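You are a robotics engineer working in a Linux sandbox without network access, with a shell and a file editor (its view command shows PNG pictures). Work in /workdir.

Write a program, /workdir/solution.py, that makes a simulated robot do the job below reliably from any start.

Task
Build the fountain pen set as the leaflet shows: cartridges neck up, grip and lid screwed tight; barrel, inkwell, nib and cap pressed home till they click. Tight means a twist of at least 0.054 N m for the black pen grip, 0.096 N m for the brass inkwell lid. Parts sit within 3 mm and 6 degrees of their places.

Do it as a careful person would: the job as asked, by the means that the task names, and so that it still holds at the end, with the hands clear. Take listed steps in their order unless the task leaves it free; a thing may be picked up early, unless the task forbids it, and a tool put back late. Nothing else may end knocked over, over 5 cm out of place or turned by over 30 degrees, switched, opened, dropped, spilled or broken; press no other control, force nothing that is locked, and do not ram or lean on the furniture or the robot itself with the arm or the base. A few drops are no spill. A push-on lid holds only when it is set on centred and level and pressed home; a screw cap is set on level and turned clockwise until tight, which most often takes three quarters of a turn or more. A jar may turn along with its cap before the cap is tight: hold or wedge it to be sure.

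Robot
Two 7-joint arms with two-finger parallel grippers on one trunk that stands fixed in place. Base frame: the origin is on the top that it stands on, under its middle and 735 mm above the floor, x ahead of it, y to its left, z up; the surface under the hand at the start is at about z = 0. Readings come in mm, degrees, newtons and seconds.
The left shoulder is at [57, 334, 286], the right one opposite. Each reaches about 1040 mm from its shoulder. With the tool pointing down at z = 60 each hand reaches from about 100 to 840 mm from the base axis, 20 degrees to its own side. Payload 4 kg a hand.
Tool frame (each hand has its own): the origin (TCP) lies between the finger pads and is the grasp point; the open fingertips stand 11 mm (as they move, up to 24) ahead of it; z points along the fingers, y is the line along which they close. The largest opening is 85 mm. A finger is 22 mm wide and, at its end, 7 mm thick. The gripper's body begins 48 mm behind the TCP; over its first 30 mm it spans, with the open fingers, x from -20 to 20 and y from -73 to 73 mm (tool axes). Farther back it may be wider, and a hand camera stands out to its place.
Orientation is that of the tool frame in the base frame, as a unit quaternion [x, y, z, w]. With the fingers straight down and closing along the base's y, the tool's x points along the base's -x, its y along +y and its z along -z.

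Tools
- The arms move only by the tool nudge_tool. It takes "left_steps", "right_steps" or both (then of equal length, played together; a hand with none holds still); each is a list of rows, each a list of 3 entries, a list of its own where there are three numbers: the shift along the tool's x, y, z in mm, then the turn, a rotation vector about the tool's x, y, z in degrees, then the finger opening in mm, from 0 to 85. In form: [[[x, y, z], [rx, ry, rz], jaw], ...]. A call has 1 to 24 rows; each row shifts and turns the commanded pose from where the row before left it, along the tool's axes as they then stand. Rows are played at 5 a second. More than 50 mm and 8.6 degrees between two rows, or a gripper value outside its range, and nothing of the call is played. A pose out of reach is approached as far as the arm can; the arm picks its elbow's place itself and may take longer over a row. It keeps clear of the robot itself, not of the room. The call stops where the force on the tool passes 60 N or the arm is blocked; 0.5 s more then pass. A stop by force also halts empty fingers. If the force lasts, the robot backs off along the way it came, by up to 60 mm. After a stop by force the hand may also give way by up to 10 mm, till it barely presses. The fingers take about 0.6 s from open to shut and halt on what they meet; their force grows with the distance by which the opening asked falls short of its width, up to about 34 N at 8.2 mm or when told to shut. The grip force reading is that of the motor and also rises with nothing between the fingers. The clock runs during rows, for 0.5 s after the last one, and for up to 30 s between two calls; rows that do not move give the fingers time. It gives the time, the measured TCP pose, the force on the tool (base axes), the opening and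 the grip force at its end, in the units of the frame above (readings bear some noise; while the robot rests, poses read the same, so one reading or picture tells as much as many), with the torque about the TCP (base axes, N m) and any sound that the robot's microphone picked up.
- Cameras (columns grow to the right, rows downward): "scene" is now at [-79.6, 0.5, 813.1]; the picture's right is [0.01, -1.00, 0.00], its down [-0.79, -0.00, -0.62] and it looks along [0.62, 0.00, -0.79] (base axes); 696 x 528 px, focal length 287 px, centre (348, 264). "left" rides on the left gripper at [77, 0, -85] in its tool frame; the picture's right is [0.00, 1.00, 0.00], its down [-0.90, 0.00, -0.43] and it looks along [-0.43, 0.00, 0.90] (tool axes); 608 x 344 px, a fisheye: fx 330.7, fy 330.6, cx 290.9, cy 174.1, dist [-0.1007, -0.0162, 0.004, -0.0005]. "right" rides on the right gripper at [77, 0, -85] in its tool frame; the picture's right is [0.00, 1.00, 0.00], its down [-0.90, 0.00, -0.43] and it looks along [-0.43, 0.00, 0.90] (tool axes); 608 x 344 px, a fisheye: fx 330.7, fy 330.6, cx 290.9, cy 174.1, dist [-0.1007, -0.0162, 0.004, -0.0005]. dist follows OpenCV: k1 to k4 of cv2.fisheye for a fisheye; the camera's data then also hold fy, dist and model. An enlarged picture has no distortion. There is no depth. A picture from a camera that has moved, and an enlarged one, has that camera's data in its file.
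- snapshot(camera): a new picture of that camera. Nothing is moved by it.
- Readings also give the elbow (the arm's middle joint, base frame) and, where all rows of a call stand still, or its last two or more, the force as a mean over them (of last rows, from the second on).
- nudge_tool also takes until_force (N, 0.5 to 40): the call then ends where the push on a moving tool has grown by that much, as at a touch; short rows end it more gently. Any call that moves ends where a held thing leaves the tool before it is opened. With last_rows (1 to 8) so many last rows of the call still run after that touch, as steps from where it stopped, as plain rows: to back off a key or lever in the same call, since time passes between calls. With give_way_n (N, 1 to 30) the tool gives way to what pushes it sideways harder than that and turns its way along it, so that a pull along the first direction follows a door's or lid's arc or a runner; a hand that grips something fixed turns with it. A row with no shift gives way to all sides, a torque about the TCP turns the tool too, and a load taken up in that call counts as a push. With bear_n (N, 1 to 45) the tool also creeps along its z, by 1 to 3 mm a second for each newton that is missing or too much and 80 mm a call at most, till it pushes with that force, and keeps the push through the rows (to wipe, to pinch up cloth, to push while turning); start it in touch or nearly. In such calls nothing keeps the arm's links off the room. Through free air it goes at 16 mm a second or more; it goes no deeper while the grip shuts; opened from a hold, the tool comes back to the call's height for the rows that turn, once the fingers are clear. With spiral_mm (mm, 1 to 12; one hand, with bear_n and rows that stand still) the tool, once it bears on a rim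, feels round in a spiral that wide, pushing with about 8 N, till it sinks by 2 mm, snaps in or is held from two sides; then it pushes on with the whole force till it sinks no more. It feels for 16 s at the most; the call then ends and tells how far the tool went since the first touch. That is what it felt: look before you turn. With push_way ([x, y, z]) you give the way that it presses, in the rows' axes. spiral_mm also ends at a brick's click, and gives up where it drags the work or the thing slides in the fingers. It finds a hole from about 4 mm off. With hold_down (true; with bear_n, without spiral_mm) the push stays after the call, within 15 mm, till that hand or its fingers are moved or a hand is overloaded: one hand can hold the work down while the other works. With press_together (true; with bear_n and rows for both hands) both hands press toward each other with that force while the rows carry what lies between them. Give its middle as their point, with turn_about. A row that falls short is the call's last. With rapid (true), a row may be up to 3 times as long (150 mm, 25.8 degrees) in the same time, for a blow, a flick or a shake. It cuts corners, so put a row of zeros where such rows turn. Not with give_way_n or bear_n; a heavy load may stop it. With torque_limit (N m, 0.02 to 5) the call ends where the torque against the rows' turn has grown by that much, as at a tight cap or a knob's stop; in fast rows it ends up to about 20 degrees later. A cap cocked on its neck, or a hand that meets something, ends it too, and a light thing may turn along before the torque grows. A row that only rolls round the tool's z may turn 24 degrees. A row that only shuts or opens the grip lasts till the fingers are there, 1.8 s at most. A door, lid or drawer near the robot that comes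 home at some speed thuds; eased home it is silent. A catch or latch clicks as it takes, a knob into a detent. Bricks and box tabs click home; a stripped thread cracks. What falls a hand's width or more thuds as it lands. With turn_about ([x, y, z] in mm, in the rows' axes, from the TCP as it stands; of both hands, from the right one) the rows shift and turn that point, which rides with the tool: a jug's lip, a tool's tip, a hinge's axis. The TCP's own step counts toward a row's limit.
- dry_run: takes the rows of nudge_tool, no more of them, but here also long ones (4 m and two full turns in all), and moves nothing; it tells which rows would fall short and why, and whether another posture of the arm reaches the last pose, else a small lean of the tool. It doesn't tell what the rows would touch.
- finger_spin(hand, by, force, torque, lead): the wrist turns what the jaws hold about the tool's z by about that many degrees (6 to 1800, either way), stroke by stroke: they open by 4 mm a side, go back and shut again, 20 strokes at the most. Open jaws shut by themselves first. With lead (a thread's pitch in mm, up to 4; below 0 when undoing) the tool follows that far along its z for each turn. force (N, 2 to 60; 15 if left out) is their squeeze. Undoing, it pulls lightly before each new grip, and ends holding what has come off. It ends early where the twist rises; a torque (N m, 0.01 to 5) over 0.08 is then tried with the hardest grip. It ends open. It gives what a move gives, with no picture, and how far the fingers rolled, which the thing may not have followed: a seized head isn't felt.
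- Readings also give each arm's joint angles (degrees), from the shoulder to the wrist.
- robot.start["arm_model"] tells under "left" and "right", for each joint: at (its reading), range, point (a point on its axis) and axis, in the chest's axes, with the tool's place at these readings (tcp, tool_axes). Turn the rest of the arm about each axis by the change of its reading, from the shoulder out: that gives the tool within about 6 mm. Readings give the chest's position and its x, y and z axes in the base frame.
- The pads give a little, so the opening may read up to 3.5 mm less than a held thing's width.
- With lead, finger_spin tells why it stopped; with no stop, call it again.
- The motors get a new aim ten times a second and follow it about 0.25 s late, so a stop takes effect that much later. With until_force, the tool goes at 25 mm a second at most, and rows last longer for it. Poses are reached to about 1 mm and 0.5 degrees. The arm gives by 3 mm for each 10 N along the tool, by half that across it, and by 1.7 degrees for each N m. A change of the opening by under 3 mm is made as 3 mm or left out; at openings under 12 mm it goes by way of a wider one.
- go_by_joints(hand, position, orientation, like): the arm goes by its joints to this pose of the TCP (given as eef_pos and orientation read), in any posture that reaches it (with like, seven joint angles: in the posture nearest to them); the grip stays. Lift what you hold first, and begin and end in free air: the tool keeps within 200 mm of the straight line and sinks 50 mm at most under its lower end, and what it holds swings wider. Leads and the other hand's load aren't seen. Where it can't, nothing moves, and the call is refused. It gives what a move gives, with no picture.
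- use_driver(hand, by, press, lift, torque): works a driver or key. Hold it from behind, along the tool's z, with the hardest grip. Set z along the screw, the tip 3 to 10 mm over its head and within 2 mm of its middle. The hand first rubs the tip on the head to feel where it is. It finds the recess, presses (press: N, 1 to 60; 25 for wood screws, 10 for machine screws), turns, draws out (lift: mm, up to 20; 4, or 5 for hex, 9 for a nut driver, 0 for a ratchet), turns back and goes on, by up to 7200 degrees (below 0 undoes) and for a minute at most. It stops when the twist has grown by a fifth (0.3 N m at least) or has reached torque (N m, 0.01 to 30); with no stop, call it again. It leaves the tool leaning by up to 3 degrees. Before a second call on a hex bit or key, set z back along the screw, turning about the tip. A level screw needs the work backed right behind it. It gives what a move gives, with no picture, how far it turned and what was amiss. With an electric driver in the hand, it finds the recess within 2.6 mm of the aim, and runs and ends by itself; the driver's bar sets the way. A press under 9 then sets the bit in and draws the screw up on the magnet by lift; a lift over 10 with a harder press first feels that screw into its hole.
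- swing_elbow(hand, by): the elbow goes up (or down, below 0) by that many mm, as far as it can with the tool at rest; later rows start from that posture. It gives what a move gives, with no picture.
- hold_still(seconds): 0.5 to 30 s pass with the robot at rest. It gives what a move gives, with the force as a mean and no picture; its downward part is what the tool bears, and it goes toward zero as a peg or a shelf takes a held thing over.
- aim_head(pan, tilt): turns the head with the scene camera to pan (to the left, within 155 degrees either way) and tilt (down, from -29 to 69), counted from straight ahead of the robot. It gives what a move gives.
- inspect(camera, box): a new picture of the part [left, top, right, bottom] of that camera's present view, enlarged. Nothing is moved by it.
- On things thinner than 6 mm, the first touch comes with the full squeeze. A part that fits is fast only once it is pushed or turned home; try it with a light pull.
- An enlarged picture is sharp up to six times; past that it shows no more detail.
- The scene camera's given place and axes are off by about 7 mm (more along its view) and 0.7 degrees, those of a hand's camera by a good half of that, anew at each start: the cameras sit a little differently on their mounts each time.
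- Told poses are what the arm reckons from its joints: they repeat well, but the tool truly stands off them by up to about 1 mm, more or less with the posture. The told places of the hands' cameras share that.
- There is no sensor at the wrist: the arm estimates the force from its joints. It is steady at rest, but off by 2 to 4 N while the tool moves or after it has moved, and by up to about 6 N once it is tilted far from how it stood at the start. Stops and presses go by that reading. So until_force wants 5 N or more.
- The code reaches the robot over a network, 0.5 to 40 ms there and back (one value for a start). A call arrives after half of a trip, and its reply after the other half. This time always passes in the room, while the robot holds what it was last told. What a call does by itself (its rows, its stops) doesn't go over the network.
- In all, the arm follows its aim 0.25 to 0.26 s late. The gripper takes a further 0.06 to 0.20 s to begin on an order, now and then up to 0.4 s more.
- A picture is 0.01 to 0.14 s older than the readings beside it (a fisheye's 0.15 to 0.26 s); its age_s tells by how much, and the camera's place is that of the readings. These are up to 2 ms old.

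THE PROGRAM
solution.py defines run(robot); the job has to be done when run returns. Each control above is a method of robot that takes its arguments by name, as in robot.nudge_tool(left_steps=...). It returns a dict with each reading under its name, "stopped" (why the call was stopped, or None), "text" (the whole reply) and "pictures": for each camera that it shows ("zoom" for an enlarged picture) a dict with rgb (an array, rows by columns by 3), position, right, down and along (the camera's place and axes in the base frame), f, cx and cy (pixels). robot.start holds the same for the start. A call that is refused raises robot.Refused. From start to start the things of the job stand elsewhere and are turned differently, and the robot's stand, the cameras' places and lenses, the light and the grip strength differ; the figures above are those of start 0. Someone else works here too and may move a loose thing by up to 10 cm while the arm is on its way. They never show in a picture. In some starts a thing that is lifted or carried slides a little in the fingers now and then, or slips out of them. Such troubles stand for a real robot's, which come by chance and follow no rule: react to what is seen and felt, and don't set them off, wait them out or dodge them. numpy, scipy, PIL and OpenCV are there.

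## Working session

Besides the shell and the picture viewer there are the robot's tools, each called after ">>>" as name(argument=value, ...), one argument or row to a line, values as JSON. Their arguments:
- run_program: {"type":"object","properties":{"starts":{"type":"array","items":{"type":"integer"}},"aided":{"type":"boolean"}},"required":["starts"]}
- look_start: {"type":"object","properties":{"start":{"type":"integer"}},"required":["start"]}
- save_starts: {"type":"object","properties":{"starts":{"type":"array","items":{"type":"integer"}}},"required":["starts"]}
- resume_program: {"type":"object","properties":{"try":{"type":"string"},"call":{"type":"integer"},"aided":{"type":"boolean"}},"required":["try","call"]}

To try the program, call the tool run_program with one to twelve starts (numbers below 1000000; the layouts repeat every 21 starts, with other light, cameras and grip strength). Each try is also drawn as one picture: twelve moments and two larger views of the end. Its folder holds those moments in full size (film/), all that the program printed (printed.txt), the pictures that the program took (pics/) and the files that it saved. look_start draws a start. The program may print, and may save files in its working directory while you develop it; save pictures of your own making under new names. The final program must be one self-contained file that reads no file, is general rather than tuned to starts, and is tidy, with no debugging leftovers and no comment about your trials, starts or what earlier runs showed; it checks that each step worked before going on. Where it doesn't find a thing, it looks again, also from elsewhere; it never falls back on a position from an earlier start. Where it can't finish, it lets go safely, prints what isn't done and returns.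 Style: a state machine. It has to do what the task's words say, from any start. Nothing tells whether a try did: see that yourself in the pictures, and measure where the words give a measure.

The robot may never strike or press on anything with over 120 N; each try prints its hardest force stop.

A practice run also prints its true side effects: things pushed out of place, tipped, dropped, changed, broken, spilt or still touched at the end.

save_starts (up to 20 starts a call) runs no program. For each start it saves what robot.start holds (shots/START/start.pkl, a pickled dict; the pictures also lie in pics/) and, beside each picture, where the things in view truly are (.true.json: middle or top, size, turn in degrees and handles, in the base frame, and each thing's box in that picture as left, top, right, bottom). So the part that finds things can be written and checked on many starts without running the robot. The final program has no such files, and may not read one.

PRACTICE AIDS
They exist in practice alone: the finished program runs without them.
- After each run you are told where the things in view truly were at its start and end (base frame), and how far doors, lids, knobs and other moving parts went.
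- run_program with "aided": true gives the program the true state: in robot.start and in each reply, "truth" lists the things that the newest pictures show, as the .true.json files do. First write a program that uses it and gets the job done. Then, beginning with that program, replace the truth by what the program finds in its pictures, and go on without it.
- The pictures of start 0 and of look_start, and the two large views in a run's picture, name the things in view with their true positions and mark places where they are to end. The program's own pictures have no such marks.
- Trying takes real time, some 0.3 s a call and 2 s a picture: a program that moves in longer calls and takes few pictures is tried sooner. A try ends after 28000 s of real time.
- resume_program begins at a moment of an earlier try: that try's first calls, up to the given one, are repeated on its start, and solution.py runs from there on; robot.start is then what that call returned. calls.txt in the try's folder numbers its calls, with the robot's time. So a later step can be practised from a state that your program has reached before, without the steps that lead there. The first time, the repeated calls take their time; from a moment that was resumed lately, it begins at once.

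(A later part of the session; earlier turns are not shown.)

```bash
cd /workdir; ls; ls dev dev/src runs
```

```text
dev
pics
runs
shots
solution.py
start0
dev:
base.py
build.sh
cal1.py
cal2.py
cal3.py
cal4.py
cal5.py
e1.py
e10.py
e11.py
e12.py
e13.py
e14.py
e15.py
e16.py
e17.py
e18.py
e19.py
e2.py
e20.py
e3.py
e4.py
e5.py
e6.py
e7.py
e8.py
e9.py
fit0.py
lay.py
log.py
mk.sh
mont.py
sil.py
src

dev/src:
1_geometry.py
4_arms.py

runs:
002_start0
003_start0
004_start0
005_start0
006_start0
007_start0
008_start0
009_start0
010_start0
011_start0
012_start0
013_start0
014_start0
015_start0
016_start0
017_start0
018_start0
019_start0
020_start0
021_start0
022_start0
023_start2
023_start3
```

```bash
cd /workdir; cat dev/src/1_geometry.py dev/src/4_arms.py dev/log.py dev/e20.py dev/build.sh
```

```text
"""Builds the fountain pen set in the order of its leaflet.

Lengths are in mm, angles in degrees, forces in N and twists in N m.
"""
import itertools
import time
from dataclasses import dataclass, field, replace

import cv2
import numpy as np
from scipy.optimize import least_squares
from scipy.spatial.transform import Rotation

# ---------------------------------------------------------------- geometry

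X, Y, Z = np.eye(3)


def vec(*values):
    return np.array(values, float)


def unit(v):
    return v / np.linalg.norm(v, axis=-1, keepdims=True)


def wrap(angle, period=360.0):
    return (angle + period / 2) % period - period / 2


def rot(rotvec):
    return Rotation.from_rotvec(rotvec, degrees=True).as_matrix()


def rotvec_of(axes):
    return Rotation.from_matrix(axes).as_rotvec(degrees=True)


def bearing(v):
    return float(np.degrees(np.arctan2(v[1], v[0])))


def level(angle):
    """The level unit vector of a bearing."""
    return rot(angle * Z)[:, 0]


def turn_between(a, b):
    """The rotation vector of the shortest turn from direction a to direction b."""
    normal = np.cross(a, b)
    size = np.linalg.norm(normal)
    return normal * np.degrees(np.arctan2(size, a @ b)) / max(size, 1e-9)


class Pose:
    """A frame: its origin, and its axes as the columns of a matrix."""

    def __init__(self, origin=(0, 0, 0), axes=np.eye(3)):
        self.origin, self.axes = np.array(origin, float), np.array(axes, float)

    def __matmul__(self, other):
        return Pose(self.place(other.origin), self.axes @ other.axes)

    def place(self, points):
        return np.asarray(points, float) @ self.axes.T + self.origin

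    def local(self, points):
        return (np.asarray(points, float) - self.origin) @ self.axes

    def inverse(self):
        return Pose(-self.origin @ self.axes, self.axes.T)

    def shifted(self, by):
        return Pose(self.origin + by, self.axes)

    def at_height(self, z):
        return self.shifted((z - self.origin[2]) * Z)

    def turned(self, rotvec, about=None):
        about = self.origin if about is None else about
        return Pose(about + rot(rotvec) @ (self.origin - about), rot(rotvec) @ self.axes)

    @property
    def yaw(self):
        return bearing(self.axes[:, 0])

    @property
    def tilt(self):
        return float(np.linalg.norm(turn_between(Z, self.axes[:, 2])))


def upright(origin, yaw=0.0):
    return Pose(origin, rot(yaw * Z))


def lying(origin, toward):
    """A frame with its z level along a bearing and its x straight down."""
    return Pose(origin, np.column_stack([-Z, np.cross(level(toward), -Z), level(toward)]))


def pointing_down(origin, heading, lean=(0, 0, 0)):
    """A tool pose with its camera toward a heading, leant by a rotation vector."""
    return Pose(origin, rot(lean) @ rot(heading * Z) @ np.diag([1.0, -1.0, -1.0]))


def heading_and_lean(tool):
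    lean = turn_between(-Z, tool.axes[:, 2])
    return bearing(rot(-lean) @ tool.axes[:, 0]), lean


class Setback(Exception):
    """A step didn't work out and has to be taken up again."""


# -------------------------------------------------------------------- arms

WRIST_BACK = 310.0
MAX_ROWS = 24


def fingertip(opening):
    """How far the fingertips stand ahead of the TCP."""
    return float(np.interp(opening, [0, 20, 32, 40, 50, 60, 72, 85], [24.2, 24.1, 23.4, 22.5, 21, 18.8, 15.5, 11]))


class Link:
    """The line to the robot: keeps the newest readings and what was heard."""

    def __init__(self, robot):
        self.robot, self.readings, self.sounds = robot, robot.start, []

    def call(self, control, **arguments):
        try:
            reply = getattr(self.robot, control)(**arguments)
        except self.robot.Refused as refusal:
            raise Setback(f"{control} was refused: {refusal}") from refusal
        if "left_eef_pos" in reply:
            self.readings = reply
        self.sounds += [line[6:].strip() for line in reply["text"].splitlines() if line.startswith("heard:")]
        return reply

    def heard(self, sound):
        return any(sound in line for line in self.sounds)


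class Arm:
    def __init__(self, link, name):
        self.link, self.name = link, name
        self.side = 1 if name == "left" else -1
        self.shoulder = vec(58, 334 * self.side, 286)
        self.rest = pointing_down((330, 540 * self.side, 300), 0)
        self.jaw = 85.0

    def reading(self, what):
        return self.link.readings[f"{self.name}_{what}"]

    @property
    def tool(self):
        return Pose(self.reading("eef_pos"), Rotation.from_quat(self.reading("orientation")).as_matrix())

    @property
    def width(self):
        return self.reading("gripper_width")

    def to_wrist(self, tool):
        return tool.origin - WRIST_BACK * tool.axes[:, 2] - self.shoulder

    def swing(self, tool):
        """How far the camera faces away from straight out; the last joint has to make up for it."""
        return wrap(heading_and_lean(tool)[0] - bearing(self.to_wrist(tool)))

    def path(self, start, goal, start_swing, pace):
        """Poses from start to goal, a row apart, that never wind the last joint through its end."""
        heading0, lean0 = heading_and_lean(start)
        heading1, lean1 = heading_and_lean(goal)
        wanted = self.swing(goal) - start_swing + bearing(self.to_wrist(goal)) - bearing(self.to_wrist(start))
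        roll = wanted + wrap(heading1 - heading0 - wanted)
        shift = goal.origin - start.origin
        turn = abs(roll) + np.linalg.norm(lean1 - lean0)
        count = int(np.ceil(max(np.linalg.norm(shift) / pace, turn / 8.0, 1)))
        return [pointing_down(start.origin + t * shift, heading0 + t * roll, lean0 + t * (lean1 - lean0))
                for t in np.arange(1, count + 1) / count]

    def play(self, rows, **options):
        for first in range(0, len(rows), MAX_ROWS):
            reply = self.link.call("nudge_tool", **{f"{self.name}_steps": rows[first:first + MAX_ROWS]}, **options)
            if reply["stopped"]:
                break
        return reply

    def row(self, shift=(0, 0, 0), turn=(0, 0, 0)):
        return [[float(v) for v in shift], [float(v) for v in turn], float(self.jaw)]

    def move(self, *goals, pace=45.0, start=None, **options):
        """Goes through the goals and returns why the robot stopped short, if it did."""
        poses = [start or self.tool]
        joint = -self.side * self.reading("joint angles")[6]
        swing = joint + wrap(self.swing(poses[0]) - joint)
        for goal in goals:
            poses += self.path(poses[-1], goal, swing, pace)
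            swing = self.swing(goal)
        steps = [a.inverse() @ b for a, b in zip(poses, poses[1:])]
        return self.play([self.row(step.origin, rotvec_of(step.axes)) for step in steps], **options)["stopped"]

    def set_jaw(self, opening):
        self.jaw = opening
        self.play([self.row()] * 3)
        return self.width

    def unfold(self):
        """Takes the elbow-up posture at the arm's resting place."""
        out = bearing(self.to_wrist(self.rest))
        like = [-self.side * out, 5, 0, 105, 0, 70, self.side * out]
        self.link.call("go_by_joints", hand=self.name, position=self.rest.origin.tolist(),
                       orientation=Rotation.from_matrix(self.rest.axes).as_quat().tolist(), like=like)


import pickle
from PIL import Image
np.set_printoptions(precision=1,suppress=True,linewidth=200)
class Log:
    def __init__(s,link): s.l=link; s.T={}; s.up(link.readings); s.sc=link.readings['pictures']['scene']
    def up(s,r):
        for o in r.get('truth') or []:
            k=o['name'].split()[-1]
            if k=='cartridge': s.T.setdefault('carts',{})[round(o['centre'][1]/20)]=o
            s.T[k]=o
        s.tl=r.get('truth'); return r
    def zoom(s,cam,box,name):
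        r=s.up(s.l.call('inspect',camera=cam,box=[int(b) for b in box])); d=dict(r['pictures']['zoom']); d['truth']=s.tl; d['cam']=cam; d['T']=dict(s.T)
        d['reading']={k:v for k,v in s.l.readings.items() if k not in('pictures','text','arm_model')}
        pickle.dump(d,open(name+'.pkl','wb')); return d
    def at(s,arm,P,half,name):
        time.sleep(.6); q=arm.tool.local(P)-[77,0,-85]; c=np.array([[0,1,0],[-.903,0,-.43],[-.43,0,.903]])@q
        r=np.hypot(c[0],c[1]); t=np.arctan2(r,c[2]); td=t*(1-.1007*t**2-.0162*t**4); u=np.array([290.9,174.1])+330.7*td*c[:2]/max(r,1e-9); hh=half/np.linalg.norm(q)*330.7
        return s.zoom(arm.name,[max(0,u[0]-hh),max(0,u[1]-hh),min(608,u[0]+hh),min(344,u[1]+hh)],name)
def run(robot):
    link=Link(robot); g=Log(link); A={n:Arm(link,n) for n in('left','right')}; rng=np.random.default_rng(int(abs(robot.start['left_eef_pos'][0])*10))
    for a in A.values():
        try: a.unfold()
        except Setback as e: print('UNFOLD',e)
        print(a.name,a.tool.origin,a.reading('joint angles'),link.readings['time_s'],link.readings['stopped'])
    link.call('aim_head',pan=0,tilt=62); time.sleep(.5)
    r=g.up(link.call('snapshot',camera='scene')); c=r['pictures']['scene']; pickle.dump(dict(c,truth=g.tl),open('scene.pkl','wb'))
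    def pix(P): q=np.array(P,float)-c['position']; z=q@c['along']; return np.array([c['cx']+c['f']*(q@c['right'])/z,c['cy']+c['f']*(q@c['down'])/z])
    for n,(y0,y1) in dict(sl=(-60,480),sr=(-520,20)).items():
        u=np.array([pix([x,y,9]) for x in(100,530) for y in(y0,y1)]); g.zoom('scene',[*u.min(0),*u.max(0)],n)
    T=g.T; cal=set()
    def arm_for(p,want):
        for n in (want,'left' if want=='right' else 'right'):
            if 245<np.linalg.norm((p-A[n].shoulder)[:2])<700: return A[n]
        return A[want]
    cur=None
    b=T['board']; B=upright(b['centre'][:2]+[9],b['yaw'])
    spots=[('cap',T['cap']['centre'],'left',35),('stand',T['stand']['centre'],'left',100),('nib',B.place([-180,70,21]),'left',50),('barrel',B.place([-70,70,35]),'left',80),
           ('grip',T['grip']['centre'],'right',35),('inkwell',T['inkwell']['centre'],'right',47),('lid',T['lid']['centre'],'right',35),('cart',B.place([157,-70,37]),'right',85)]
    for name,p,want,z in spots:
        p=np.array(p,float); a=arm_for(p,want)
        if cur and cur is not a: cur.move(cur.tool.at_height(220),cur.rest)
        cur=a; out=bearing(p-a.shoulder); hd=out+rng.uniform(-110,110)
        if p[0]>380 and abs(wrap(hd))<80: hd=out+rng.choice([-110,110]); hd=hd if abs(wrap(hd))>80 else 2*out-hd
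        e=np.r_[rng.uniform(-9,9,2),0]; t=pointing_down(p+e,hd).at_height(max(z+90,150)); a.jaw=85 if a.name not in cal else 50
        s=a.move(a.tool.at_height(max(a.tool.origin[2],170)),t.at_height(max(170,z+90)),t)
        if a.name not in cal: time.sleep(.6); g.zoom(a.name,[140,150,440,344],'cal_'+a.name); cal.add(a.name); a.set_jaw(50)
        g.at(a,p,110 if name=='stand' else 65,name+'_far'); print(name,a.name,'swing %.0f q7 %.0f'%(a.swing(t),a.reading('joint angles')[6]),a.tool.origin-t.origin,s,g.T.get(name,{}).get('centre'),p)
        if name in g.T and name!='nib': p=np.array(g.T[name]['centre'],float)
        t=pointing_down(p,hd).at_height(max(z+45,115)); a.move(t); g.at(a,p,60 if name=='stand' else 40,name+'_near')
    p=np.array(g.T['barrel']['centre'],float); a=A['right']
    if cur is not a: cur.move(cur.tool.at_height(220),cur.rest)
    t=pointing_down(p,90).at_height(80); a.jaw=30; a.move(a.tool.at_height(200),t.at_height(200),t.at_height(120)); g.at(a,p,40,'b_pre')
    p=np.array(g.T['barrel']['centre'],float); t=pointing_down(p,90).at_height(80); a.move(t,pace=10); a.set_jaw(0)
    def rep(n):
        g.at(a,a.tool.place([0,0,25]),35,n); o=g.T['barrel']; print(n,'%.0f'%link.readings['time_s'],a.tool.local(o['centre']),o['yaw'],o['tilt'],'w',a.width,link.sounds)
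    rep('b0'); a.move(t.at_height(130),pace=15); rep('b1')
    for i,q in enumerate([(300,-80,190),(330,150,190),(280,-50,190),(330,100,190)]):
        a.move(a.tool.at_height(190),pointing_down(q,90 if i%2 else 30),pace=30); rep('b%d'%(i+2))
        if a.width<3: break
    print({k:v['centre'] for k,v in g.T.items() if k!='carts'})
#!/bin/bash
cat /workdir/dev/src/[0-9]_*.py "$@" > /workdir/solution.py
```

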